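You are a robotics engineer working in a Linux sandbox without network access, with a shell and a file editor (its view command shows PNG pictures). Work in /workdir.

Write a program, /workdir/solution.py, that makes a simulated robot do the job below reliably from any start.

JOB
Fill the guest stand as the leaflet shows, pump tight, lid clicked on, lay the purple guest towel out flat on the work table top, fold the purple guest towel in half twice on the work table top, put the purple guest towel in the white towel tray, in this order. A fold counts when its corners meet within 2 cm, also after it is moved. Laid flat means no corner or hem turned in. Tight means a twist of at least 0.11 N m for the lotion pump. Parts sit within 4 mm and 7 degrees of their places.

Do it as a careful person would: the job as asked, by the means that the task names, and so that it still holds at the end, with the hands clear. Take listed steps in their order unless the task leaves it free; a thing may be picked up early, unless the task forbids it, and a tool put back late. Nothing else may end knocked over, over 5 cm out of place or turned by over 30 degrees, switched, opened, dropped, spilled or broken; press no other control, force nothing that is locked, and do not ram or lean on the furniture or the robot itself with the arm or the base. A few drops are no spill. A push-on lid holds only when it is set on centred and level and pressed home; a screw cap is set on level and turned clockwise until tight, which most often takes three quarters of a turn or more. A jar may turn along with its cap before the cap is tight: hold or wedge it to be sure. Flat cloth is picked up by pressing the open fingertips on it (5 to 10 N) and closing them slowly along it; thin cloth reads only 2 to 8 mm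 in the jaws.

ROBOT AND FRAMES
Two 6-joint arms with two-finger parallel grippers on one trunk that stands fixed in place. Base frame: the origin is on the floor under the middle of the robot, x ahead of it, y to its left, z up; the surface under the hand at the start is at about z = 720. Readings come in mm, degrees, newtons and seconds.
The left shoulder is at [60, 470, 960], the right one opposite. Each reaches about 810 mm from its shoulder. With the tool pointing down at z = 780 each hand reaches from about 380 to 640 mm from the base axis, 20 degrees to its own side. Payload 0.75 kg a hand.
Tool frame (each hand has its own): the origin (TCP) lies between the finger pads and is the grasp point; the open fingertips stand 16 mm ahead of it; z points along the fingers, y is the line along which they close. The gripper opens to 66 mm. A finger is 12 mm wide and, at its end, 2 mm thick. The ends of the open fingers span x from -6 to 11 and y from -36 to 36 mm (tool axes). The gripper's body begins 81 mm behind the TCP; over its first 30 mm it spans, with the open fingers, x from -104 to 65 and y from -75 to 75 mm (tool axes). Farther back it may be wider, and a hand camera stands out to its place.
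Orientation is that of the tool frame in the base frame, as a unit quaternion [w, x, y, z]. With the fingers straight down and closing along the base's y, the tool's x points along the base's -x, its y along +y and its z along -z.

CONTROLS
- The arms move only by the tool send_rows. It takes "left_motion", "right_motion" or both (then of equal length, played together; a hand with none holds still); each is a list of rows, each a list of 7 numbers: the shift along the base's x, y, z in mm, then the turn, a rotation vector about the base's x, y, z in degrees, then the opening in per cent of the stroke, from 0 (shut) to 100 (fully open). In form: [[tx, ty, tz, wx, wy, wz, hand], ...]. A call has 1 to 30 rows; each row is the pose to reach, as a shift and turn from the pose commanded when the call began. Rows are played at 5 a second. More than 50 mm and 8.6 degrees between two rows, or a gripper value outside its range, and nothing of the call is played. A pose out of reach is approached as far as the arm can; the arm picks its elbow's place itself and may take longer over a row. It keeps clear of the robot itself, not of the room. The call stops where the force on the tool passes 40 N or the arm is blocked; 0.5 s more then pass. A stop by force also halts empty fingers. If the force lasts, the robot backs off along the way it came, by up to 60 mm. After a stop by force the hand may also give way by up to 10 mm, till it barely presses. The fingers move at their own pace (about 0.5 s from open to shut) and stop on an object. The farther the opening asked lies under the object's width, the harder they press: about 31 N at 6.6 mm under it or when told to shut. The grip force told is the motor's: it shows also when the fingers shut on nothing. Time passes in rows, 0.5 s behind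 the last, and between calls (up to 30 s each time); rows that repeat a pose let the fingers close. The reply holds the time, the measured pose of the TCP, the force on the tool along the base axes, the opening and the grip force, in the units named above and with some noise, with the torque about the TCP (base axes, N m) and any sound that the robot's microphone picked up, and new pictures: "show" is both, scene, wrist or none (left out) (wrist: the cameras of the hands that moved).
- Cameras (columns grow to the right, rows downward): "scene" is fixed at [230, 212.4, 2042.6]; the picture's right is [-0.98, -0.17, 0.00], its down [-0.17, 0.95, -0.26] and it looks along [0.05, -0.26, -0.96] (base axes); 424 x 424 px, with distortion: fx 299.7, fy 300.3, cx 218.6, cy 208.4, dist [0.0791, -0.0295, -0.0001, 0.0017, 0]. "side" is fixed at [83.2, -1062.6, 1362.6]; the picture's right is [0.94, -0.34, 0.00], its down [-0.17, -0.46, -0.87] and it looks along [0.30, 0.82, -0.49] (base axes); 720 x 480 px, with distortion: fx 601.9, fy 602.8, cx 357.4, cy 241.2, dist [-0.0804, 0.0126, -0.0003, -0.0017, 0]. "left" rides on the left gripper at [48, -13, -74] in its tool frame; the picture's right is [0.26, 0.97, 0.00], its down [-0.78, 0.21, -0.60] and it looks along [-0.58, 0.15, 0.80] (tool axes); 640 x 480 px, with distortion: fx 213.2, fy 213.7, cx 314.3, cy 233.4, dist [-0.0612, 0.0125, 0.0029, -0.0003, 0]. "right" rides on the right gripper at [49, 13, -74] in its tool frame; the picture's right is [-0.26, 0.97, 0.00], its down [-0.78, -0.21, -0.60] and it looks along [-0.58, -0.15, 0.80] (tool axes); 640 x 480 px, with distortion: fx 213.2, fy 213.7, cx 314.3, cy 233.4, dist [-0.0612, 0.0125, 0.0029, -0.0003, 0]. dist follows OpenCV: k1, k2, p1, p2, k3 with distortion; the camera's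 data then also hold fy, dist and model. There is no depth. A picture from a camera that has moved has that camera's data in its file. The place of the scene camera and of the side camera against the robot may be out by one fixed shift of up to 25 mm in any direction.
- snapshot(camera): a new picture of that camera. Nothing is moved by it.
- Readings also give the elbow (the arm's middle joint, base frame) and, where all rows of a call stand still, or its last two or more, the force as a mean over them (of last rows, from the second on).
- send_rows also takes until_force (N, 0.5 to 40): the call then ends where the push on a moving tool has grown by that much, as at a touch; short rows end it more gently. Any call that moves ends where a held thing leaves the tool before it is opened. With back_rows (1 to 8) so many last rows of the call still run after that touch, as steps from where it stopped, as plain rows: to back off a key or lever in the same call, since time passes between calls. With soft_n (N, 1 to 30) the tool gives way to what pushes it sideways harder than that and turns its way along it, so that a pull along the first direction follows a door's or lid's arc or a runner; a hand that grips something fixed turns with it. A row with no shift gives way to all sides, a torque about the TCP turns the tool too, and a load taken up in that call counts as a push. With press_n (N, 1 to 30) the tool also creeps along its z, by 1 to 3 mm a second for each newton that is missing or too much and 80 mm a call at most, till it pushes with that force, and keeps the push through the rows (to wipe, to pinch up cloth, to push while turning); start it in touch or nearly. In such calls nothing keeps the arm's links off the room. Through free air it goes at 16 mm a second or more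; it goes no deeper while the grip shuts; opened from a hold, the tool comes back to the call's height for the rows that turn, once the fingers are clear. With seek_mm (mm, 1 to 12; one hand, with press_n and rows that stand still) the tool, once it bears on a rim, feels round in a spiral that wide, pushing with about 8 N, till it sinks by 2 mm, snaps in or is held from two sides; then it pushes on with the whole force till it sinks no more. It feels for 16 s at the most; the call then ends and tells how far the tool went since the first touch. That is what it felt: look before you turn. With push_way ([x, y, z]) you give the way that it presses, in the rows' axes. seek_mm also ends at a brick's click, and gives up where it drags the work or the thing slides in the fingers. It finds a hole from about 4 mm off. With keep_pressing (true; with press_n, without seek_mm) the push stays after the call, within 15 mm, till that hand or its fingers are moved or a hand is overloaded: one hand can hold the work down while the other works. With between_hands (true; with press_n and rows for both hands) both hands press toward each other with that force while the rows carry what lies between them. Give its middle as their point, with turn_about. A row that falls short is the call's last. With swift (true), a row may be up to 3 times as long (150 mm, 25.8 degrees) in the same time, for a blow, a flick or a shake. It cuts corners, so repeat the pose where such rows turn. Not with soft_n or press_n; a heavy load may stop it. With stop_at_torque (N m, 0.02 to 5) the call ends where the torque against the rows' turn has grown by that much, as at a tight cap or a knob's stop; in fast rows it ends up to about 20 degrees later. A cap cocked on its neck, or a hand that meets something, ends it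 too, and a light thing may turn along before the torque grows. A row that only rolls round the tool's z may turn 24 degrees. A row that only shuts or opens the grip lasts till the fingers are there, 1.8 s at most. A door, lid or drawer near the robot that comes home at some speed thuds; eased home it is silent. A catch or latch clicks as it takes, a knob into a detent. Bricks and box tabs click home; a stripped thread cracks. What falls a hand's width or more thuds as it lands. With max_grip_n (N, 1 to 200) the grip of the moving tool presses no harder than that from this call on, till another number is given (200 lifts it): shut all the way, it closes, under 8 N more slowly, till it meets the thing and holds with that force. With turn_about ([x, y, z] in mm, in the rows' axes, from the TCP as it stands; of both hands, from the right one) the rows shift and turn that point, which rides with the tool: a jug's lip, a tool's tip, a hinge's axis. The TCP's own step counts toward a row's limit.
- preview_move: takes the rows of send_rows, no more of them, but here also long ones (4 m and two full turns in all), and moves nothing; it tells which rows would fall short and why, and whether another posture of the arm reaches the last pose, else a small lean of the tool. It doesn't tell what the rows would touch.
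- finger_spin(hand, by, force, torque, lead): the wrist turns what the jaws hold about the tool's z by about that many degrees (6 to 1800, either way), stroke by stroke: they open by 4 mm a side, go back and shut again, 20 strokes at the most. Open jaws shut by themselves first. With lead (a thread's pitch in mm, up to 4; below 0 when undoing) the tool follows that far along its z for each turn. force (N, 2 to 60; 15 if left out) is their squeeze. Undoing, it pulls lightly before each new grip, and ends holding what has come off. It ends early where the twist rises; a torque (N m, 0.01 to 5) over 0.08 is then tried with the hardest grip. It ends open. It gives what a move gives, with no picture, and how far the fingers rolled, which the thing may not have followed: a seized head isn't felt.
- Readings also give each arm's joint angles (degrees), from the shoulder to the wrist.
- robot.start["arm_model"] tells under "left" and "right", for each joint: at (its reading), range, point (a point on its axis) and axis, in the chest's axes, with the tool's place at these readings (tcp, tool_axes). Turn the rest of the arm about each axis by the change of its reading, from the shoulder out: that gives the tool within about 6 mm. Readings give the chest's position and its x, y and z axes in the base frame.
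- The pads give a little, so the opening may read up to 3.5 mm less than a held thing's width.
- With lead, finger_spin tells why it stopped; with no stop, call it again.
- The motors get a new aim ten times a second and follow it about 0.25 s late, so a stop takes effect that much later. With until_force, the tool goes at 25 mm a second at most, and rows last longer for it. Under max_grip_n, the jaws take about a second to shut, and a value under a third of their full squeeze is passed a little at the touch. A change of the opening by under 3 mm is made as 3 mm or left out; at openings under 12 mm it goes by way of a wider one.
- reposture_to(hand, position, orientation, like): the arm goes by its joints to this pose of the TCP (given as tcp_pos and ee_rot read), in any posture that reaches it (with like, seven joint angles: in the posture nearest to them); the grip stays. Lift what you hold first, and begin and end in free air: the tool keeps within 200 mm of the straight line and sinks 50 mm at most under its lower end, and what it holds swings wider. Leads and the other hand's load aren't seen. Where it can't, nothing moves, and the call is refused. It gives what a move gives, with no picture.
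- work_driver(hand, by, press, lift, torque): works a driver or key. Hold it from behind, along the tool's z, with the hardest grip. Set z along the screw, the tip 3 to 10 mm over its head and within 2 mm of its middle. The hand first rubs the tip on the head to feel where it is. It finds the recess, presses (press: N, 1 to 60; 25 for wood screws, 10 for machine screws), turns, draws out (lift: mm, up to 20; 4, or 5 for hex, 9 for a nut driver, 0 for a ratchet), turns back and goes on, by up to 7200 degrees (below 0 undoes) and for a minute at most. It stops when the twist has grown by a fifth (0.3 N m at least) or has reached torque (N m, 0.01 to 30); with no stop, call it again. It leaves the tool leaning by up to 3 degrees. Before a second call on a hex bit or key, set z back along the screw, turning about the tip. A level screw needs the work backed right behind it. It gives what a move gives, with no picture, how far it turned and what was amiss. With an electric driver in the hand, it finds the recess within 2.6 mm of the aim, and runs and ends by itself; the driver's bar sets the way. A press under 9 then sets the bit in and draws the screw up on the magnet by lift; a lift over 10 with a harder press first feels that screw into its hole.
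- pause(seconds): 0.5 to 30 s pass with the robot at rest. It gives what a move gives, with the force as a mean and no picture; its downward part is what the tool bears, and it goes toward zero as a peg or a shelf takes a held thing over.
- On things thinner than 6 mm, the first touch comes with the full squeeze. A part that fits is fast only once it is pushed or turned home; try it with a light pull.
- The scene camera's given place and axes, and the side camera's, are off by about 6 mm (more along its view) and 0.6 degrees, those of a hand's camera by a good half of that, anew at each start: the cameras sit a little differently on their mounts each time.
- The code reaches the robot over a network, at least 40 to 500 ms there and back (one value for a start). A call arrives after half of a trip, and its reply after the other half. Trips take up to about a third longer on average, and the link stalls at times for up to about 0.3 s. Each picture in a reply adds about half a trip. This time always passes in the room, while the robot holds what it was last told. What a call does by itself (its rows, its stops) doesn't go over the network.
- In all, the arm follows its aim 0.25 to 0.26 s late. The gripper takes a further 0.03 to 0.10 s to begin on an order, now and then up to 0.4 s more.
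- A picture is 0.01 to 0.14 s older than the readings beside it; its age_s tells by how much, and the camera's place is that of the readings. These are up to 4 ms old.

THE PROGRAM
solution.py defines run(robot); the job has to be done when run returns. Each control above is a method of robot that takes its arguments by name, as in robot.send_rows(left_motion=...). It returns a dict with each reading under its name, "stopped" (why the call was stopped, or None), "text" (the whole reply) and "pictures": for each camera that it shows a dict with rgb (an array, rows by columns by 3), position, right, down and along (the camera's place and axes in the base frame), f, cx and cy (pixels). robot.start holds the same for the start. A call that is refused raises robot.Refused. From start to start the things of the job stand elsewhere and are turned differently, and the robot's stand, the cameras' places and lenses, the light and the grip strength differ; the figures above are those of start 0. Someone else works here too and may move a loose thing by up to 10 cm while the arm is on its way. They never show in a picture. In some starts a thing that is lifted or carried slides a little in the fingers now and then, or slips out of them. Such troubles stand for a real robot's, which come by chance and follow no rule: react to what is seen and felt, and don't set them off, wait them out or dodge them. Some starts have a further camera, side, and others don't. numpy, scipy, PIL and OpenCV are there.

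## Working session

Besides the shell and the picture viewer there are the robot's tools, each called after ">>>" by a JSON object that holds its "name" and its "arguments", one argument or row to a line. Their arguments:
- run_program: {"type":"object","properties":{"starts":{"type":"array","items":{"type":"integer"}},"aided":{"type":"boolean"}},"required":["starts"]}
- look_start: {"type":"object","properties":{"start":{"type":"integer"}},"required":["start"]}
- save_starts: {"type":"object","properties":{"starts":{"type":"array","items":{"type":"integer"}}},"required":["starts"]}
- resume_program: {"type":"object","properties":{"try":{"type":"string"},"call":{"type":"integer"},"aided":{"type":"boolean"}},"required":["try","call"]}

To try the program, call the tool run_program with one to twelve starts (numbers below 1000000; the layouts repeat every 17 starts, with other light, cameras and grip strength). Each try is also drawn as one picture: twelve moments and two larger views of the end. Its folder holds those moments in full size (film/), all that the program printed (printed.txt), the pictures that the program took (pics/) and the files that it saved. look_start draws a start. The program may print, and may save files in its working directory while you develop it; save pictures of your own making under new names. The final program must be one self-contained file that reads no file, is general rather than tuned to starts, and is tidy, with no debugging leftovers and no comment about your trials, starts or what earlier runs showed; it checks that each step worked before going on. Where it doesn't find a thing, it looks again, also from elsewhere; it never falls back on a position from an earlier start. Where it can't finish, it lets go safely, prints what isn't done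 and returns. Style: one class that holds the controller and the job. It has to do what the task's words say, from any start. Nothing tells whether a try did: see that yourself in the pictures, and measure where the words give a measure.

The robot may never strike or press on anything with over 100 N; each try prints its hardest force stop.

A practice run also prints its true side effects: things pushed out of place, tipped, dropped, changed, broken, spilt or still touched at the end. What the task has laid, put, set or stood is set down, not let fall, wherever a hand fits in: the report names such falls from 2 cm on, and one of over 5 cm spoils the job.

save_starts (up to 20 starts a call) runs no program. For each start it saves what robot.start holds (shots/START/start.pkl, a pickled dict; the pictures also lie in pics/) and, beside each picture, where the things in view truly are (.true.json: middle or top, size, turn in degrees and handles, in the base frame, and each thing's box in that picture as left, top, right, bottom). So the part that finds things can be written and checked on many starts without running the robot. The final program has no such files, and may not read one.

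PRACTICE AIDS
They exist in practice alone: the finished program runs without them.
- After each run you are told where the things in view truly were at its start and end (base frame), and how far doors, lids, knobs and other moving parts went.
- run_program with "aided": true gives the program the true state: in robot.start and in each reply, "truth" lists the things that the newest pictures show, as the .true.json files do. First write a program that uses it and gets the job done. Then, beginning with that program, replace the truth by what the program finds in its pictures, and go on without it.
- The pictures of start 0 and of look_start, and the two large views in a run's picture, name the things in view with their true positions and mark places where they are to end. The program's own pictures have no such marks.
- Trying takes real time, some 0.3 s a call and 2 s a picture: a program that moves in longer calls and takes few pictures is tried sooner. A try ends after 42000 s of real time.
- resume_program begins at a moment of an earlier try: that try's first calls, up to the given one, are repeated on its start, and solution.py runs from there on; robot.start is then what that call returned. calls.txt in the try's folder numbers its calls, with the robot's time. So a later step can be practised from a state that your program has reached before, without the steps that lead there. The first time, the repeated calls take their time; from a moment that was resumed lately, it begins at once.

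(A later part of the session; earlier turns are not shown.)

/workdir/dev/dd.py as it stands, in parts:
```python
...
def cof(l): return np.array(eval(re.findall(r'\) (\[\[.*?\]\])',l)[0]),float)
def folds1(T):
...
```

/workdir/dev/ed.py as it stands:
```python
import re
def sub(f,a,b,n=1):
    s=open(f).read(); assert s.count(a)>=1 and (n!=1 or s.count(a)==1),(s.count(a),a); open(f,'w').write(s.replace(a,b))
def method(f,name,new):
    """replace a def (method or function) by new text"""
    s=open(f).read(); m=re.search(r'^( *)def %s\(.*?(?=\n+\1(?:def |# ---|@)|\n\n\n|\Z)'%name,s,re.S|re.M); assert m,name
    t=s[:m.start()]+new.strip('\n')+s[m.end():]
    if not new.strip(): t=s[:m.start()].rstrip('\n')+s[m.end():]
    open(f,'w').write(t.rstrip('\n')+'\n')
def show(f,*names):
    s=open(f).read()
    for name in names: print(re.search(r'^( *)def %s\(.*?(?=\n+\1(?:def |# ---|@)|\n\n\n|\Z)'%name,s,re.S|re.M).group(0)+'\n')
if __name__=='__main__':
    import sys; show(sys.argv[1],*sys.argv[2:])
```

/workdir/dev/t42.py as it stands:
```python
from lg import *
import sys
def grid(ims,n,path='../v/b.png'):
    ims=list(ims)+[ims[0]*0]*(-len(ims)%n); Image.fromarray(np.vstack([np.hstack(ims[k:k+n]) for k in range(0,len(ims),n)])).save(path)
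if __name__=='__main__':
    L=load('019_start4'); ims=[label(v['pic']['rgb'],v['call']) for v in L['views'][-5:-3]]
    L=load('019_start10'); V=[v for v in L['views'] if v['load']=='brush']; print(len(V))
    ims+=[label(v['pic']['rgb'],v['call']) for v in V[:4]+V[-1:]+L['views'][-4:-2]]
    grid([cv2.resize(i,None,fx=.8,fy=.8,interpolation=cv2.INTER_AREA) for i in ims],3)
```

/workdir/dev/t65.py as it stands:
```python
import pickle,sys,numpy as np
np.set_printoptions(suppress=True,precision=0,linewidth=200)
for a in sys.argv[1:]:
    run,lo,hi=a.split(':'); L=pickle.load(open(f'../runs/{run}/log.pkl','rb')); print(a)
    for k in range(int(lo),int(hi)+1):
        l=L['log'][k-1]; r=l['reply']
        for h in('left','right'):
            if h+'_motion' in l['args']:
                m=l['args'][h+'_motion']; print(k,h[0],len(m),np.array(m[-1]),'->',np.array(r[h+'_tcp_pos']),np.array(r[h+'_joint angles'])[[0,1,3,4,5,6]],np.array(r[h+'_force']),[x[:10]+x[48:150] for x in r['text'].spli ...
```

```bash
cd /workdir/dev && python ed.py job_stand.py look_down survey travel over top_of obstacles locate_board pressing && sed -n 236,249p job_towel.py && cat e23.py && ls ../runs | tail -5; df -h /workdir | tail -1
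```

```text
    def look_down(self, hand, point, height=270.0, heading=0.0):
        """Take a view from over point, or from as near to there as the arm reaches."""
        out = turn([0, 0, self.bearing(hand, point)])
        for lean, outward, back in ((-10, 0, 0), (0, 0, 30), (0, 10, 70), (0, 25, 130), (0, 35, 200)):
            axes = turn(-outward * out[:, 1]) @ tool_axes(heading, lean)
            goal = tool_at(np.r_[point[:2], TABLE + height] - back * out[:, 0], axes, self.mount[hand][:3, 3])
            goal[0, 3] = max(goal[0, 3], PEDESTAL[0] + 70)
            if self.room_in_joints(hand, goal) > 4:
                break
        self.travel(hand, goal, STROKE, show=True)
        return self.look(hand)

    def survey(self):
        """Find the tray, the stand and all that is to go onto it."""
        view = self.look('right')
        for name, ahead in (('blue tray', 0), ('stand', 150)):
            if not self.find_board(view, name):
                self.locate_board('right', name, self.pose('right')[:2, 3] + [ahead, 0])
        self.note('socket', apply(self.board('stand'), SOCKET * [1, 1, 0]))
        for board, names in (('stand', ['lid']), ('blue tray', ['mug', 'flask', 'soap', 'dish', 'pot', 'pump'])):
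            view = self.look_down('right', self.board(board)[:3, 3])
            for name in [name for name in names if not self.search(name, view, self.board(board)[:3, 3], 130)]:
                self.locate(name, self.board(board)[:3, 3], 220)
        self.note('holder', self.where('pump') - [0, 0, PUMP_FOOT])

    def travel(self, hand, goal, opening=None, **options):
        """Go up, across and down to goal, no higher than is needed to clear everything."""
        start, points = self.pose(hand), np.r_[self.obstacles(), self.other_arm(hand)]
        size, lowest, ways = max(self.gap(hand), opening or 0), min(start[2, 3], goal[2, 3]), []
        for height in np.arange(lowest, max(lowest + 1, 1060), 8.0):
            way = self.way_round(hand, *[lifted(pose, max(0, height - pose[2, 3])) for pose in (start, goal)])
            ways.append((min(min(self.room(hand, pose, size, points, True), pose[2, 3] - lowest + 12) for pose in way), way))
            if ways[-1][0] > 9:
                break
        stopped = self.move(hand, max(ways, key=lambda way: round(way[0]))[1] + [goal], opening, **options)
        if stopped:
            away = -70 * turn([0, 0, self.bearing(hand, self.tips(hand))])[:, 0] if stopped == self.CROWDED else [0, 0, 30]
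            self.move(hand, frame(away) @ self.pose(hand), until_force=20)
            raise Trouble(f'the {hand} arm was stopped: {stopped}')

    def over(self, board, points, margin=0.0):
        return (np.abs(apply(inverse(self.board(board)), points)[..., :2]) < np.add(BOARDS[board][:2], margin)).all(-1)

    def top_of(self, board, step=20.0):
        """Points all over a board, at the height of its top or rim."""
        a, b, z = BOARDS[board]
        x, y = np.meshgrid(*[np.linspace(-half, half, int(2 + 2 * half / step)) for half in (a, b)])
        return apply(self.board(board), np.c_[x.ravel(), y.ravel(), np.full(x.size, z)])

    def obstacles(self, skip=()):
        points = [[(PEDESTAL[0] - back, y, z) for y in range(-650, 650, 20)
                   for back, z in ((0, PEDESTAL[1]), (0, PEDESTAL[1] - 25), (25, PEDESTAL[1]), (50, PEDESTAL[1]))]]
        if self.cylinders(skip):
            points.append(surface_of(self.cylinders(skip)))
        return np.concatenate(points + [self.top_of(board) for board in ('stand', 'white tray') if board in self.known])

    def locate_board(self, hand, name, point):
        self.known.discard(name)
        if not any(self.find_board(view, name) for view in self.views_of(hand, point)):
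            raise Trouble(f'the {name} was not found')

    def pressing(self, hand, point, force):
        """Where to aim so that the arm presses straight down on point with about that force; it is softer at long reach."""
        stiffness = 0.8 * (490 / np.clip(self.reach(hand, point), 390, 620)) ** 2.2
        return point - force / stiffness * (turn([0, 0, self.bearing(hand, point)]) @ [0.47, 0, 1])

        for span in np.arange(span + 25, 385, 15):
            before = self.span()
            self.lead(both((160, span, 340)), headings, speed=40, touch=True)
            say('  span', round(span), round(self.span() - before, 1), self.gap('left'), self.gap('right'))
            if self.span() - before < 9.8:
                break
        peek(self, self.robot, 'taut %s %.0f' % (list(headings.values()), self.span()))
        span = self.span() - 8
        hang, last = min(LONG - 25, SHORT * LONG / (span + 55)), min(span, LONG - 2 * INSET)
        if span > SHORT:
            headings = {hand: FACING[hand] if headings[hand] * FACING[hand] > 0 else headings[hand] for hand in HANDS}
        else:
            near, slant, headings = near + [40, -65], 20, {hand: headings[hand] + 20 for hand in HANDS}
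        self.lead(both((370 - slant, span, hang + 10)), headings)
class Cap(Exception): pass
def body(J, L):
    call, cap = J.call, [900]
    def capped(*a, **k):
        if J.reply['time'] > cap[0]: raise Cap()
        return call(*a, **k)
    J.call = capped
    global mark
    old = mark
    def mark(J, L):
        kept = {k: J.__dict__.pop(k) for k in ('call',)}; n = old(J, L); J.__dict__.update(kept); return n
    def views(hand, tag, p, u, ks):
        for k, h in ks:
            v = J.look_down(hand, p[:2] + k * u, h, angle_of(u if k <= 0 else -u)); say('VIEW', tag, hand, k, len(L.log), tw(L)[0][order].round().astype(int).tolist())
    def now(tag):
        peek(J, L, tag); c = tw(L)[0][order]; say('DATA', tag, c.round().astype(int).tolist()); return c
    def big(e): return e * max(1, 8 / max(0.1, np.linalg.norm(e))) if np.linalg.norm(e) > 0.5 else np.array([8.0, 0])
    order = []
    def first():
        far = J.flatten(); c = tw(L)[0]; k = np.argsort(c[:, 0]); near, top = k[:2][np.argsort(c[k[:2], 1])], k[2:][np.argsort(c[k[2:], 1])]
        order[:] = [near[0], top[0], top[1], near[1]]
        J.fold_lengthwise(far)
    try:
        calib(J); J.attempt(first); cap[0] = J.reply['time'] + 500
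        c = now('fold1')
        for hand, top, bot, want in (('left', 2, 3, [0, -9]), ('right', 1, 0, [0, -3])):
            u = unit([1, -SIDE[hand]])
            views(hand, 'f1', c[bot], u, [(0, 170), (-90, 160)])
            e = c[bot, :2] + want - c[top, :2]
            if np.linalg.norm(e) > 4:
                J.stroke_cloth(hand, np.r_[c[top, :2] + 28 * u, TABLE + 11], e, -45 * SIDE[hand])
                c = now('stroked1' + hand); views(hand, 'f1s', c[bot], u, [(0, 170), (-90, 160)])
        J.fold = J.fold_across(*J.see_strip())
        for stage in ('table', 'tray'):
            if stage == 'tray':
                J.draw_into_tray(*J.fold)
            out = J.fold[1] if stage == 'table' else turn([0, 0, J.heading('left')])[:2, 1]
            u = unit(out + [out[1], -out[0]]); c = now(stage); say('AXIS', stage, angle_of(out))
            views('left', stage, c.mean(0), u, [(90, 180), (0, 180), (-100, 170)])
            e = big((c[:2].mean(0) - c[2:].mean(0) if stage == 'table' else c[:3].mean(0) - c[3])[:2])
            J.stroke_cloth('left', np.r_[c[3, :2] + 35 * u, TABLE + 23 + 4 * (stage == 'tray')], e, angle_of(u) - 45)
            c = now('stroked' + stage); views('left', stage + 's', c.mean(0), u, [(0, 180), (-100, 170)])
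            if stage == 'table':
                J.fold = J.see_edge(*J.fold, TABLE + 14)
        cap[0] = J.reply['time'] + 330
        gap = J.pinch('left', J.aloft('left', np.r_[c[3, :2] + 20 * u, TABLE + 18], angle_of(u)), 32, 3, 25); now('pinched')
        J.move('left', lifted(J.pose('left'), 250)); now('lifted')
        near = J.towel_place()
        stops = [np.r_[near + [ahead, across], height] for ahead, across, height in ((100, 200, 430), (190, -130, 430), (90, 150, 12))]
        J.lead({'left': stops[:2]}, FACING, speed=100); J.call('pause', seconds=1.5); now('hung')
        J.lead({'left': stops[2:]}, FACING); J.release({'left': stops[2]}, FACING, np.zeros(2), 36)
        J.hem = []; J.flatten(); say('NOTE flat again')
    except Cap: say('NOTE capped'); print('CAPPED')
def run(robot): dev(robot, body)
055_start53
055_start54
055_start57
055_start58
055_start61
/dev/vda        252G  8.7G   73G  11% /
```

```bash
cd /workdir/dev && python st.py table,tray,tables,trays; echo; grep -h -E "folded|FOLDED|stowed|TRAY" ../runs/054_*/log.txt ../runs/053_*/log.txt | cut -c1-130 | head -90
```

```text
46 table 42/40; 46 tables 43/42; 46 tray 46/42; 46 trays 46/41; 47 table 6/13; 47 tables 8/12; 47 tray 9/12; 47 trays 13/12; 48 table 31/27; 48 tables 28/26; 48 tray 24/24; 48 trays 26/25; 49 table 15/15; 49 tables 44/14; 49 tray 39/20; 49 trays 23/20; 51 table 15/13; 51 tables 20/12; 51 tray 12/10; 51 trays 15/11; 52 table 17/15; 52 tables 19/15; 52 tray 13/18; 52 trays 12/18; 53 table 30/27; 53 tables 29/25; 53 tray 23/21; 53 trays 23/21; 54 table 19/15; 54 tables 52/14; 54 tray 16/14; 54 trays 11/14; 57 table 28/25; 57 tables 28/25; 57 tray 38/34; 57 trays 38/33; 58 table 34/30; 61 table 25/22; 61 tables 25/21; 61 tray 18/16; 61 trays 14/16; 
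  folded 180.8928558838456
FOLDED SPREAD 10.0 524 (524) [[283, -131, 734], [283, -123, 729], [283, -121, 723], [282, -125, 747]] 0.26 755.0 gap 65.6 65.8
TRAY SPREAD 11.0 535 (535) [[395, 189, 739], [394, 200, 734], [393, 199, 728], [393, 194, 751]] 0.26 760.0 gap 46.3 65.8
NOTE stowed [186. 144.] [ 79.7 100.2 720. ]
  folded 178.15143292893268
FOLDED SPREAD 13.0 413 (413) [[252, -118, 739], [260, -126, 732], [265, -119, 723], [262, -124, 745]] 0.26 758.0 gap 63.5 63.8
TRAY SPREAD 12.0 424 (424) [[327, 219, 743], [336, 212, 736], [339, 220, 728], [335, 214, 750]] 0.25 763.0 gap 46.4 63.8
NOTE stowed [177.7 148.5] [ 84.1 107.6 720. ]
  folded 181.6083919981668
FOLDED SPREAD 19.0 428 (428) [[266, -130, 737], [259, -123, 731], [263, -125, 723], [250, -119, 741]] 0.27 759.0 gap 65.9 63.7
TRAY SPREAD 25.0 440 (440) [[322, 251, 742], [320, 268, 738], [319, 267, 728], [317, 275, 745]] 0.27 757.0 gap 45.5 63.7
NOTE stowed [180.6 153.1] [105.   79.5 720. ]
  folded 183.26999045496035
FOLDED SPREAD 14.0 487 (487) [[312, -143, 749], [311, -148, 726], [308, -143, 732], [320, -151, 736]] 0.27 755.0 gap 65.8 63.8
TRAY SPREAD 29.0 499 (499) [[352, 287, 752], [358, 267, 729], [358, 274, 735], [367, 262, 740]] 0.27 759.0 gap 46.3 63.8
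NOTE stowed [182.6 148.2] [ 92.8  97.3 720. ]
  folded 182.6503800389247
FOLDED SPREAD 19.0 396 (396) [[289, -145, 734], [284, -132, 728], [287, -126, 723], [289, -134, 746]] 0.27 754.0 gap 66.1 64.1
TRAY SPREAD 20.0 408 (408) [[294, 164, 739], [285, 178, 733], [287, 183, 728], [292, 172, 750]] 0.27 757.0 gap 46.1 64.1
NOTE stowed [188.8 144.8] [ 73.5  95.9 720. ]
  folded 177.7804229194409
FOLDED SPREAD 10.0 346 (346) [[275, -124, 736], [270, -124, 731], [266, -124, 724], [276, -126, 744]] 0.27 764.0 gap 66.0 66.0
TRAY SPREAD 9.0 357 (357) [[297, 257, 741], [291, 258, 735], [289, 260, 729], [291, 260, 747]] 0.26 763.0 gap 45.7 66.0
NOTE stowed [174.5 144.4] [ 81.8 101.1 720. ]
  folded 183.6628818201018
FOLDED SPREAD 10.0 578 (578) [[290, -142, 723], [288, -140, 739], [295, -147, 737], [285, -145, 734]] 0.27 753.0 gap 66.0 66.0
TRAY SPREAD 15.0 590 (590) [[395, 248, 729], [397, 246, 743], [400, 234, 741], [392, 244, 738]] 0.26 757.0 gap 46.2 66.0
NOTE stowed [186.6 144.8] [ 79.7 101.8 720. ]
  folded 182.0
FOLDED SPREAD 18.0 553 (553) [[279, -148, 744], [276, -135, 723], [278, -146, 728], [276, -153, 732]] 0.27 750.0 gap 63.6 63.8
TRAY SPREAD 15.0 565 (565) [[375, 193, 748], [383, 188, 728], [383, 184, 733], [381, 179, 739]] 0.27 758.0 gap 45.8 63.8
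NOTE stowed [185.1 148.4] [ 87.9 106.3 720. ]
  folded 178.07409021192913
FOLDED SPREAD 8.0 422 (422) [[238, -126, 734], [244, -132, 731], [246, -124, 723], [243, -124, 751]] 0.27 753.0 gap 66.0 63.8
TRAY SPREAD 11.0 434 (434) [[379, 210, 740], [385, 207, 736], [384, 211, 728], [381, 217, 756]] 0.26 761.0 gap 45.6 63.8
NOTE stowed [177.9 143.4] [ 91.5 102.5 720. ]
  folded 185.89035905476953
FOLDED SPREAD 15.0 328 (328) [[263, -133, 741], [262, -120, 723], [270, -128, 728], [260, -135, 733]] 0.27 751.0 gap 66.0 66.0
TRAY SPREAD 15.0 340 (340) [[338, 205, 746], [337, 215, 728], [345, 209, 733], [338, 200, 739]] 0.26 757.0 gap 45.5 66.0
NOTE stowed [186. 144.] [ 77.1  98.7 720. ]
  folded 184.70988837458546
FOLDED SPREAD 22.0 200 (200) [[268, -137, 746], [279, -156, 727], [278, -151, 732], [271, -154, 744]] 0.27 750.0 gap 66.1 66.1
TRAY SPREAD 35.0 211 (211) [[357, 151, 748], [380, 125, 731], [378, 129, 736], [374, 125, 748]] 0.26 757.0 gap 45.5 66.1
NOTE stowed [185.4 151.8] [100.  110.9 720. ]
  folded 179.61818325885625
FOLDED SPREAD 15.0 485 (485) [[292, -134, 730], [278, -129, 729], [281, -124, 743], [287, -127, 727]] 0.27 750.0 gap 66.0 63.6
NOTE stowed [186.7 145.8] [106.3 386.2 720. ]
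NOTE stowed [192.6 153.6] [110.  384.2 720. ]
NOTE stowed [195.1 153.7] [107.  382.4 720. ]
TRAY SPREAD 54.0 532 (532) [[334, 153, 737], [334, 153, 743], [298, 193, 741], [328, 152, 733]] 0.29 759.0 gap 46.2 63.6
NOTE stowed [196.6 162.6] [104.7 107.  720. ]
NOTE stowed [196.9 161.9] [104.5 108.  720. ]
NOTE stowed [196.4 161.4] [104.5 107.9 720. ]
NOTE stowed [196.5 161.8] [104.4 107.9 720. ]
  folded 183.7109879491392
FOLDED SPREAD 21.0 404 (404) [[300, -103, 730], [301, -124, 730], [295, -114, 743], [301, -106, 724]] 0.27 754.0 gap 65.8 66.1
TRAY SPREAD 19.0 417 (417) [[361, 249, 734], [361, 230, 737], [355, 244, 745], [364, 244, 730]] 0.27 759.0 gap 46.2 66.1
NOTE stowed [187.2 146.7] [ 89.1 100.1 720. ]
  folded 188.53788977501532
FOLDED SPREAD 35.0 407 (407) [[265, -110, 728], [266, -143, 723], [264, -136, 737], [270, -108, 723]] 0.29 749.0 gap 65.9 65.9
  folded 178.8082869009152
FOLDED SPREAD 32.0 413 (413) [[291, -125, 724], [284, -97, 751], [287, -102, 736], [302, -123, 734]] 0.27 760.0 gap 65.9 65.9
TRAY SPREAD 41.0 425 (425) [[422, 154, 729], [407, 187, 753], [417, 177, 739], [434, 156, 740]] 0.27 762.0 gap 45.8 65.9
NOTE stowed [186.7 155. ] [ 93.4 107.2 720. ]
  folded 173.19056212312807
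FOLDED SPREAD 19.0 446 (446) [[281, -112, 738], [275, -121, 737], [272, -119, 724], [290, -124, 744]] 0.26 756.0 gap 66.1 66.1
TRAY SPREAD 25.0 459 (459) [[319, 220, 741], [311, 209, 741], [303, 215, 729], [328, 215, 747]] 0.27 761.0 gap 45.8 66.1
NOTE stowed [181.9 150.9] [117.   95.5 720. ]
NOTE stowed [126.  168.5] [102.  109.4 720. ]
TRAY SPREAD 22.0 486 (486) [[400, 146, 769], [393, 125, 755], [386, 129, 744], [402, 140, 777]] 0.16 794.0 gap 46.1 66.1
NOTE stowed [114.3 174.5] [120.2 100.2 720. ]
NOTE stowed [148.7 157.5] [117.8 100.6 720. ]
NOTE stowed [149.3 156.4] [116.2 100.9 720. ]
NOTE stowed [149.9 154.7] [115.6 101.1 720. ]
  folded 174.48425931986978
FOLDED SPREAD 25.0 484 (484) [[273, -194, 724], [268, -170, 734], [282, -176, 737], [284, -188, 734]] 0.27 761.0 gap 66.0 65.7
TRAY SPREAD 33.0 496 (496) [[275, 59, 729], [272, 89, 732], [291, 76, 742], [291, 62, 740]] 0.28 759.0 gap 45.5 65.7
NOTE stowed [184.4 157.5] [ 94.  109.3 720. ]
  folded 188.81743613017045
FOLDED SPREAD 30.0 525 (525) [[254, -118, 728], [265, -146, 723], [265, -139, 742], [262, -121, 723]] 0.28 752.0 gap 66.0 64.2
  folded 176.3391414714343
FOLDED SPREAD 18.0 421 (421) [[288, -128, 734], [299, -137, 730], [300, -133, 723], [290, -121, 748]] 0.27 754.0 gap 63.7 64.4
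TRAY SPREAD 26.0 433 (433) [[341, 171, 740], [351, 155, 736], [351, 156, 728], [338, 177, 753]] 0.27 758.0 gap 46.2 64.4
NOTE stowed [186.5 150.4] [ 80.4 108.9 720. ]
```

```bash
cd /workdir/dev && cat t93.py && python t93.py 055 054 | cut -c1-220; cat t77.py; ls ../runs/055_start47/pics | head -3; ls ../runs/055_start47/pics | wc -l
```

```text
from dd import *
for n in sys.argv[1:]:
 for d in sorted(glob.glob(f'../runs/{n}_*')):
    T=open(d+'/log.txt').read().splitlines()
    for i,o,*_ in folds1(T):
        j=max(j for j in range(i) if T[j].startswith('seen')); c=cof(T[j])[o]; cs=eval(T[j-1].split(' ',2)[2]); cs=[min(cs,key=lambda q:np.linalg.norm(q[0]-p[:2]))[1:] for p in c]
        print(n,d.split('start')[1],callof(T[j]),(c[:,2]-723).astype(int),np.linalg.norm((np.roll(c,-1,0)-c)[:,:2],axis=1).astype(int),T[j].split(']] ')[1].split(' gap')[0],T[j-1].split()[1],cs)
055 46 103 [8 0 8 5] [264 354 273 348] 0.99 731.0 0.99 [(86, 4), (91, 2), (93, 2), (92, 3)]
055 47 291 [13  2  0  0] [273 357 267 345] 0.98 736.0 0.99 [(93, 3), (90, 3), (96, 3), (74, 7)]
055 48 101 [15  0  8  2] [263 355 271 343] 0.99 738.0 1.0 [(102, 3), (90, 4), (85, 4), (88, 3)]
055 49 240 [15  0  4  1] [264 358 261 346] 0.97 738.0 0.98 [(85, 1), (90, 4), (87, 2), (101, 3)]
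055 51 119 [6 1 0 1] [272 358 278 344] 0.99 729.0 0.99 [(79, 3), (90, 3), (89, 4), (90, 3)]
055 52 105 [11  0  7  2] [273 356 271 351] 1.0 734.0 1.01 [(86, 3), (91, 3), (84, 4), (87, 4)]
055 53 92 [14  5  1  3] [266 358 273 349] 0.99 737.0 1.0 [(85, 2), (88, 3), (98, 2), (91, 3)]
055 54 71 [12  0  0  8] [267 357 272 337] 0.99 737.0 0.99 [(87, 2), (96, 5), (84, 7), (91, 6)]
055 57 71 [6 0 0 2] [271 358 274 344] 0.99 729.0 0.99 [(78, 4), (96, 3), (90, 3), (100, 2)]
055 58 94 [1 1 0 0] [271 358 275 346] 0.99 728.0 0.99 [(91, 4), (90, 2), (90, 4), (84, 7)]
055 61 247 [12  0  7  8] [271 354 265 342] 0.97 735.0 0.99 [(83, 5), (90, 3), (90, 3), (75, 4)]
054 34 481 [6 0 0 0] [274 356 273 350] 1.0 729.0 1.02 [(84, 3), (91, 3), (100, 2), (91, 4)]
054 35 368 [1 0 2 0] [279 358 268 349] 0.99 729.0 1.01 [(89, 3), (93, 3), (96, 2), (87, 4)]
054 36 385 [4 0 0 1] [273 357 270 346] 0.99 732.0 0.99 [(75, 4), (96, 4), (89, 5), (95, 2)]
054 37 443 [7 2 2 0] [274 353 271 347] 0.99 730.0 1.0 [(91, 3), (90, 5), (87, 4), (91, 5)]
054 38 353 [3 2 1 1] [271 358 279 348] 1.0 728.0 1.0 [(81, 5), (87, 4), (89, 3), (91, 2)]
054 39 303 [6 0 2 5] [276 359 272 343] 0.99 730.0 0.99 [(92, 2), (94, 4), (91, 3), (90, 3)]
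054 41 535 [ 7  0  2 11] [273 358 266 346] 0.99 734.0 1.0 [(88, 4), (88, 7), (87, 3), (91, 2)]
054 42 508 [0 1 0 0] [269 357 275 336] 0.99 732.0 0.99 [(98, 3), (95, 4), (95, 2), (95, 3)]
054 43 376 [2 0 0 0] [270 357 273 348] 0.99 730.0 0.99 [(83, 6), (92, 3), (88, 4), (90, 5)]
054 45 285 [5 0 7 6] [275 357 274 336] 0.98 731.0 0.99 [(83, 2), (90, 3), (84, 2), (96, 3)]
# wrist pictures: run:calls ... (crop around the fingers)
from t42 import *
import os
ims=[]; sc=float(os.environ.get('S',.7)); cams=os.environ.get('CAM','left,right').split(','); a,b,c,d=eval(os.environ.get('CR','20,400,90,550'))
for x in sys.argv[1:]:
    run,cs=x.split(':'); L=load(run)
    for k in map(int,cs.split(',')):
        for cam,p in L['log'][k-1]['reply']['pictures'].items():
            if cam in cams: ims.append(label(cv2.resize(p['rgb'][a:b,c:d],None,fx=sc,fy=sc,interpolation=cv2.INTER_AREA),f'{run[9:]}:{k} {cam}'))
    del L
print(len(ims)); grid(ims,int(os.environ.get('W',4)))
000_left.json
000_left.png
000_right.json
582
```

```bash
cd /workdir/dev && python t65.py 055_start48:92:102 | cut -c1-200; grep -n -B14 -m1 "seen 101" ../runs/055_start48/log.txt | cut -c1-200; cat t42.py | head -30
```

```text
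055_start48:92:102
93 l 16 [-183.   -5. -134.   19.   27.    0.    0.] -> [433.  90. 876.] [ 47.  37.  70.  -4.  68. -42.] [ 8. -8. -2.] 
93 r 16 [-182.    6. -128.   -7.   18.    1.    0.] -> [ 436. -220.  885.] [ 34.  24.  91.  -0.  64. -59.] [ 9.  6. -2.] 
94 l 15 [-145.   -3. -146.    4.    6.   -1.    0.] -> [288.  90. 743.] [ 60.  40.  95.  -3.  48. -29.] [-0.  1. -1.] 
94 r 15 [-150.    1. -149.   -1.    2.    0.    0.] -> [ 285. -218.  746.] [ 48.  26. 124.   0.  30. -45.] [0. 3. 1.] 
95 l 5 [-6. -1.  4. -0. -0.  0. 45.] -> [284.  90. 744.] [ 61.  39.  96.  -4.  47. -28.] [-0.  0. -1.] 
95 r 5 [-7. -2.  1. -0.  0. -1. 45.] -> [ 278. -223.  745.] [ 49.  25. 126.  -0.  29. -44.] [ 2.  2. -2.] 
96 l 12 [-6.  1. 82.  0. -0.  0. 45.] -> [278.  88. 827.] [ 62.  29.  95.  -3.  58. -28.] [ 2. -6. -1.] 
96 r 12 [-7.  1. 83.  0. -0.  0. 45.] -> [ 270. -222.  827.] [ 50.  11. 125.  -0.  44. -43.] [ 2.  2. -2.] 
97 l 16 [ 58. 278. 166.  -1.  -2.  91. 100.] -> [337. 364. 998.] [ 23.  -9. 113.  -3.  78.  24.] [ 4. -2.  1.] 
98 r 16 [ 80. 142. 170.  -5.   9. -90. 100.] -> [352. -77. 992.] [50. 31. 58.  8. 96. 48.] [-6. -7. -2.] 
99 r 10 [  99. -150.   -4.   -1.   -0.   -0.  100.] -> [ 451. -227.  988.] [30. 27. 66.  5. 95. 27.] [5. 2. 1.] 
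100 r 10 [ 10. 181.  50.  23. -38.  23. 100.] -> [ 460.  -45. 1037.] [46. 22. 71.  2. 52. 17.] [5. 6. 3.] 
102 r 13 [  65. -278.  -76.  -33.   16.   23.  100.] -> [ 526. -322.  958.] [ 18.  27.  71.  -1.  82. -35.] [9. 3. 2.] 
51-  STOP 84 stopped in row 5 (right hand): the held thing left the tool; the commanded pose is now the measured one ['stopped in row 5 (right hand): the held thing left the tool; the commanded pose i
52-  closed 3.5
53-    led 87 [ 1.3 -1.6  4.4] [ 0.  -2.   0.1]
54-    led 88 [-0.6 -1.1  9.4] [-0.8  3.3  3.4]
55-  span 326 9.9 2.3 3.4
56-    led 89 [-4.1 -4.1 13.3] [-3.8 10.   4.9]
57-  span 341 5.2 2.3 3.5
58-taut [-50, 50] 327 90 (90) [[406, -247, 818], [399, 106, 813], [405, 103, 1074], [408, -235, 1062]] 0.11 1079.0 gap 2.3 3.5
59-    led 91 [ 0.6  0.5 14.2] [-1.1  2.9  2.1]
60-    led 94 [ 2.4  0.6 -4.1] [ 3.6  2.3 -0.8]
61-    led 95 [ 1.1 -0.2 -2.6] [ 0.2 -2.3 -2.2]
62-    led 96 [ 0.8 -1.8 -0. ] [-2.1 -1.7 -1. ]
63-  length 351.3215426515195
64-outline 1.0 [([263, -238], 102, 3), ([531, -255], 90, 4), ([546, 105], 85, 4), ([271, 112], 88, 3)]
65:seen 101 (101) [[531, -255, 723], [542, 100, 731], [271, 109, 725], [268, -234, 738]] 0.99 738.0 gap 66.0 66.0
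from lg import *
import sys
def grid(ims,n,path='../v/b.png'):
    ims=list(ims)+[ims[0]*0]*(-len(ims)%n); Image.fromarray(np.vstack([np.hstack(ims[k:k+n]) for k in range(0,len(ims),n)])).save(path)
if __name__=='__main__':
    L=load('019_start4'); ims=[label(v['pic']['rgb'],v['call']) for v in L['views'][-5:-3]]
    L=load('019_start10'); V=[v for v in L['views'] if v['load']=='brush']; print(len(V))
    ims+=[label(v['pic']['rgb'],v['call']) for v in V[:4]+V[-1:]+L['views'][-4:-2]]
    grid([cv2.resize(i,None,fx=.8,fy=.8,interpolation=cv2.INTER_AREA) for i in ims],3)
```

```bash
cd /workdir/dev && S=0.8 W=4 python t77.py 055_start48:94,96 055_start52:98,100 055_start53:85,87 && python t65.py 055_start52:97:101 055_start53:84:88| cut -c1-120
```

```text
8
055_start52:97:101
97 l 16 [-183.  -17. -141.   13.   25.   -2.    0.] -> [430.  84. 883.] [ 47.  36.  72.  -3.  65. -43.] [ 8. -8. -1.] 
97 r 16 [-187.    5. -132.   -8.   19.    1.    0.] -> [ 428. -213.  882.] [ 34.  23.  92.   2.  63. -57.] [ 7.  5. -2.]
98 l 15 [-149.  -12. -154.    2.    6.   -1.    0.] -> [287.  77. 742.] [ 60.  39.  97.  -1.  41. -30.] [2. 1. 5.] 
98 r 15 [-150.   -4. -149.   -1.    1.   -1.    0.] -> [ 280. -218.  745.] [ 48.  25. 125.   3.  28. -44.] [-2. -0.  0.]
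99 l 3 [-9.  4.  3.  1. -0. -0.  0.] -> [273.  79. 743.] [ 62.  38.  99.  -2.  41. -29.] [ 1. -1.  0.] 
99 r 3 [-2. -2.  3.  0. -0. -1.  0.] -> [ 276. -220.  746.] [ 48.  25. 126.   3.  28. -42.] [ 4.  4. -4.] 
100 l 5 [-0.  1.  1.  0. -0.  0. 45.] -> [272.  83. 744.] [ 62.  37. 100.  -2.  41. -28.] [ 1. -0. -0.] 
100 r 5 [-1.  0.  1. -0. -1.  1. 45.] -> [ 274. -221.  747.] [ 49.  24. 126.   2.  28. -42.] [-0. -0. -0.] 
101 l 12 [-6.  2. 82. -0. -0.  0. 45.] -> [266.  81. 829.] [ 63.  26. 100.  -2.  51. -28.] [ 1. -0. -0.] 
101 r 12 [-7.  1. 81.  0.  0.  0. 45.] -> [ 268. -219.  829.] [ 50.  10. 126.   2.  42. -41.] [-0. -0. -2.] 
055_start53:84:88
84 l 15 [-175.   -5. -120.   18.   27.   -1.    0.] -> [431.  28. 868.] [ 51.  44.  60.  -3.  66. -38.] [  8. -10.  -2.]
84 r 15 [-182.    6. -114.   -4.   15.    0.    0.] -> [ 439. -300.  882.] [24. 19. 99. -1. 63. 77.] [ 5.  2. -2.] 
85 l 15 [-150.   -4. -146.    8.    9.   -1.    0.] -> [287.  27. 738.] [ 63.  48.  80.  -1.  54. -25.] [2. 0. 4.] 
85 r 15 [-153.    4. -141.   -0.    1.    1.    0.] -> [ 288. -297.  749.] [ 37.  21. 134.  -1.  27.  90.] [ 2.  2. -0.]
86 l 4 [-10.   1.   8.  -0.  -1.  -1.   0.] -> [271.  28. 740.] [ 65.  46.  82.  -2.  53. -24.] [-1.  2. -2.] 
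86 r 4 [-2. -1. -1. -0.  0. -0.  0.] -> [ 286. -299.  748.] [ 38.  21. 134.  -1.  27.  90.] [-0. -0. -2.] 
87 l 5 [ 3. -0.  6. -0. -0.  0. 45.] -> [275.  30. 746.] [ 65.  45.  82.  -2.  54. -24.] [ 0. -2. -1.] 
87 r 5 [-3.  1.  0.  0. -0.  0. 45.] -> [ 280. -299.  748.] [ 38.  20. 135.  -2.  26.  92.] [-2. -1.  0.] 
88 l 12 [-7.  1. 81. -0. -0.  0. 45.] -> [269.  27. 829.] [ 66.  36.  81.  -2.  63. -23.] [ 3. -4. -1.] 
88 r 12 [-5. -0. 81.  0. -0. -0. 45.] -> [ 278. -297.  829.] [ 39.   5. 134.  -1.  43.  92.] [ 2.  2. -0.] 
```

View /workdir/v/b.png

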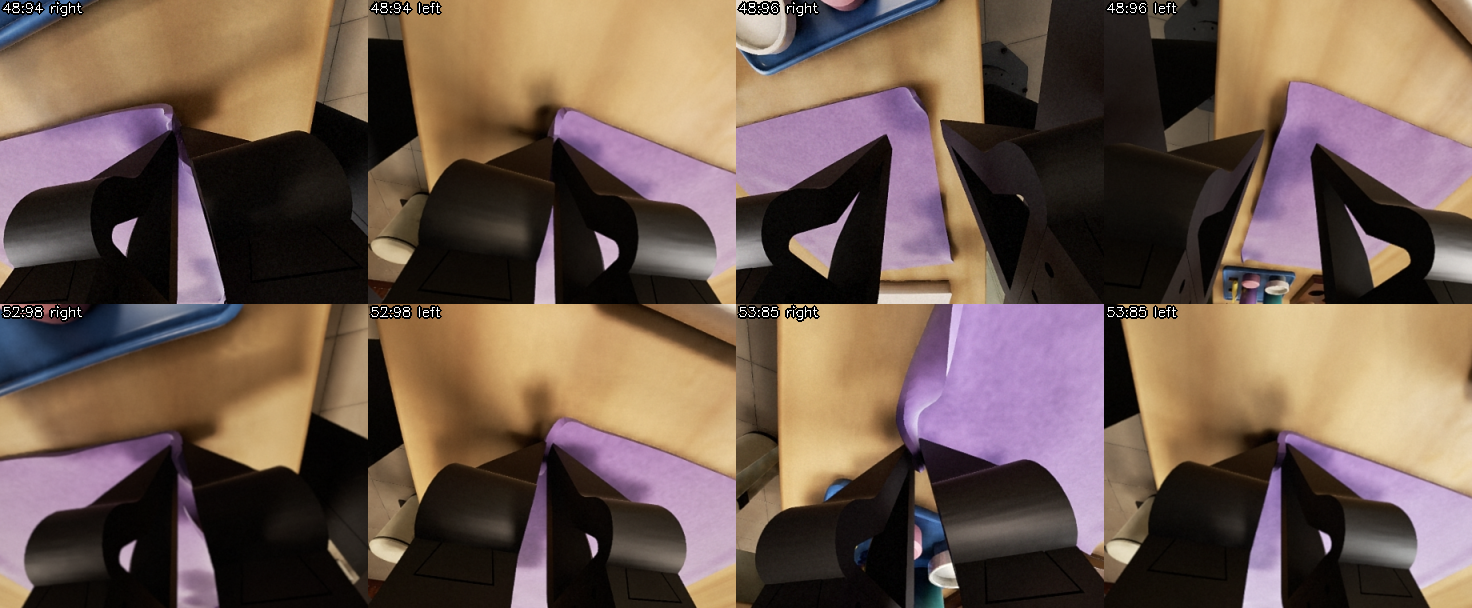

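```bash
cd /workdir/dev && cat > t94.py <<'E'
from dd import *
for n in sys.argv[1:]:
 for d in sorted(glob.glob(f'../runs/{n}_*')):
    T=open(d+'/log.txt').read().splitlines()
    for i,o,*_ in folds1(T):
        j=max(j for j in range(i) if T[j].startswith('seen'))
        out=[]
        for l in T[j:j+40]:
            if l.startswith(('seen','top','down')) and len(out)<4:
                try: out.append((cof(l)[o][:,2]-723).astype(int).tolist())
                except Exception as e: pass
        print(n,d.split('start')[1],out)
E
python t94.py 055; cat dd.py | head -40
```

```text
055 46 [[8, 0, 8, 5], [8, 77, 94, 4], [8, 58, 82, 4], [8, 14, 29, 5]]
055 47 [[13, 2, 0, 0], [12, 78, 70, 0], [12, 66, 53, 0], [13, 16, 12, 0]]
055 48 [[15, 0, 8, 2], [15, 78, 89, 0], [15, 55, 73, 0], [15, 15, 28, 0]]
055 49 [[15, 0, 4, 1], [13, 77, 77, 0], [13, 58, 74, 0], [13, 15, 21, 0]]
055 51 [[6, 1, 0, 1], [5, 76, 81, 1], [5, 60, 62, 1], [6, 14, 18, 1]]
055 52 [[11, 0, 7, 2], [12, 81, 94, 1], [12, 66, 79, 1], [12, 21, 34, 1]]
055 53 [[14, 5, 1, 3], [12, 76, 68, 3], [12, 58, 58, 3], [12, 13, 17, 3]]
055 54 [[12, 0, 0, 8], [4, 77, 72, 8], [6, 63, 59, 8], [6, 15, 17, 8]]
055 57 [[6, 0, 0, 2], [5, 76, 79, 2], [5, 58, 73, 2], [5, 13, 16, 3]]
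055 58 [[1, 1, 0, 0], [2, 74, 74, 0], [2, 58, 59, 0], [3, 15, 9, 0]]
055 61 [[12, 0, 7, 8], [12, 76, 78, 0], [12, 53, 64, 0], [11, 14, 20, 0]]
from t42 import *
import re,io,os
np.set_printoptions(suppress=True,linewidth=200,precision=1)
def runs(*ns):
    for n in ns:
        for f in sorted(glob.glob(f'../data/{n}*.pkl')): yield (f[8:11]+':'+f[17:-4],*pickle.load(open(f,'rb')))
def V(v):
    pic=dict(v['pic'],rgb=np.array(Image.open(io.BytesIO(v['png'])).convert('RGB'))); m=finger_mask(pic,v['mount'],v['gap']); cam=v['pose']@v['mount']; col=table_colour(pic,cam,m)
    return SimpleNamespace(pic=pic,cam=cam,lab=lab_image(pic['rgb']),hidden=m,covered=m,hand=v['hand'],tint=tint_of(pic['rgb'],v['table'] if col is None else col),c=v['c'],tips=apply(v['pose'],TIP),call=v['call'],pose=v['pose'])
def at(D,hand,call): return V([v for v in D if v['hand']==hand and v['call']<=call][-1])
def after(D,hand,call): return V([v for v in D if v['hand']==hand and v['call']>call][0])
def callof(l): return int(re.search(r'(\d+) \(\d+\)',l).group(1))
def cof(l): return np.array(eval(re.findall(r'\) (\[\[.*?\]\])',l)[0]),float)
def folds1(T):
    for i,l in enumerate(T):
        if l.startswith('NOTE deep'):
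            dn=[x for x in T[i:i+12] if x.startswith('down')]
            if not dn: continue
            t0=[x for x in T[:i] if x.startswith('top')][-1]; t1=[x for x in T[i:] if x.startswith('top')][0]; t=cof(t0); k=np.argsort(-t[:,2]); top,bot=k[:2],k[2:]
            top=top[np.argsort(t[top,1])]; bot=bot[np.argsort(t[bot,1])]
            yield i,[bot[0],top[0],top[1],bot[1]],callof(t0),callof(t1),callof(dn[0]),[float(v) for v in re.findall(r'-?[\d.]+',l)]
```

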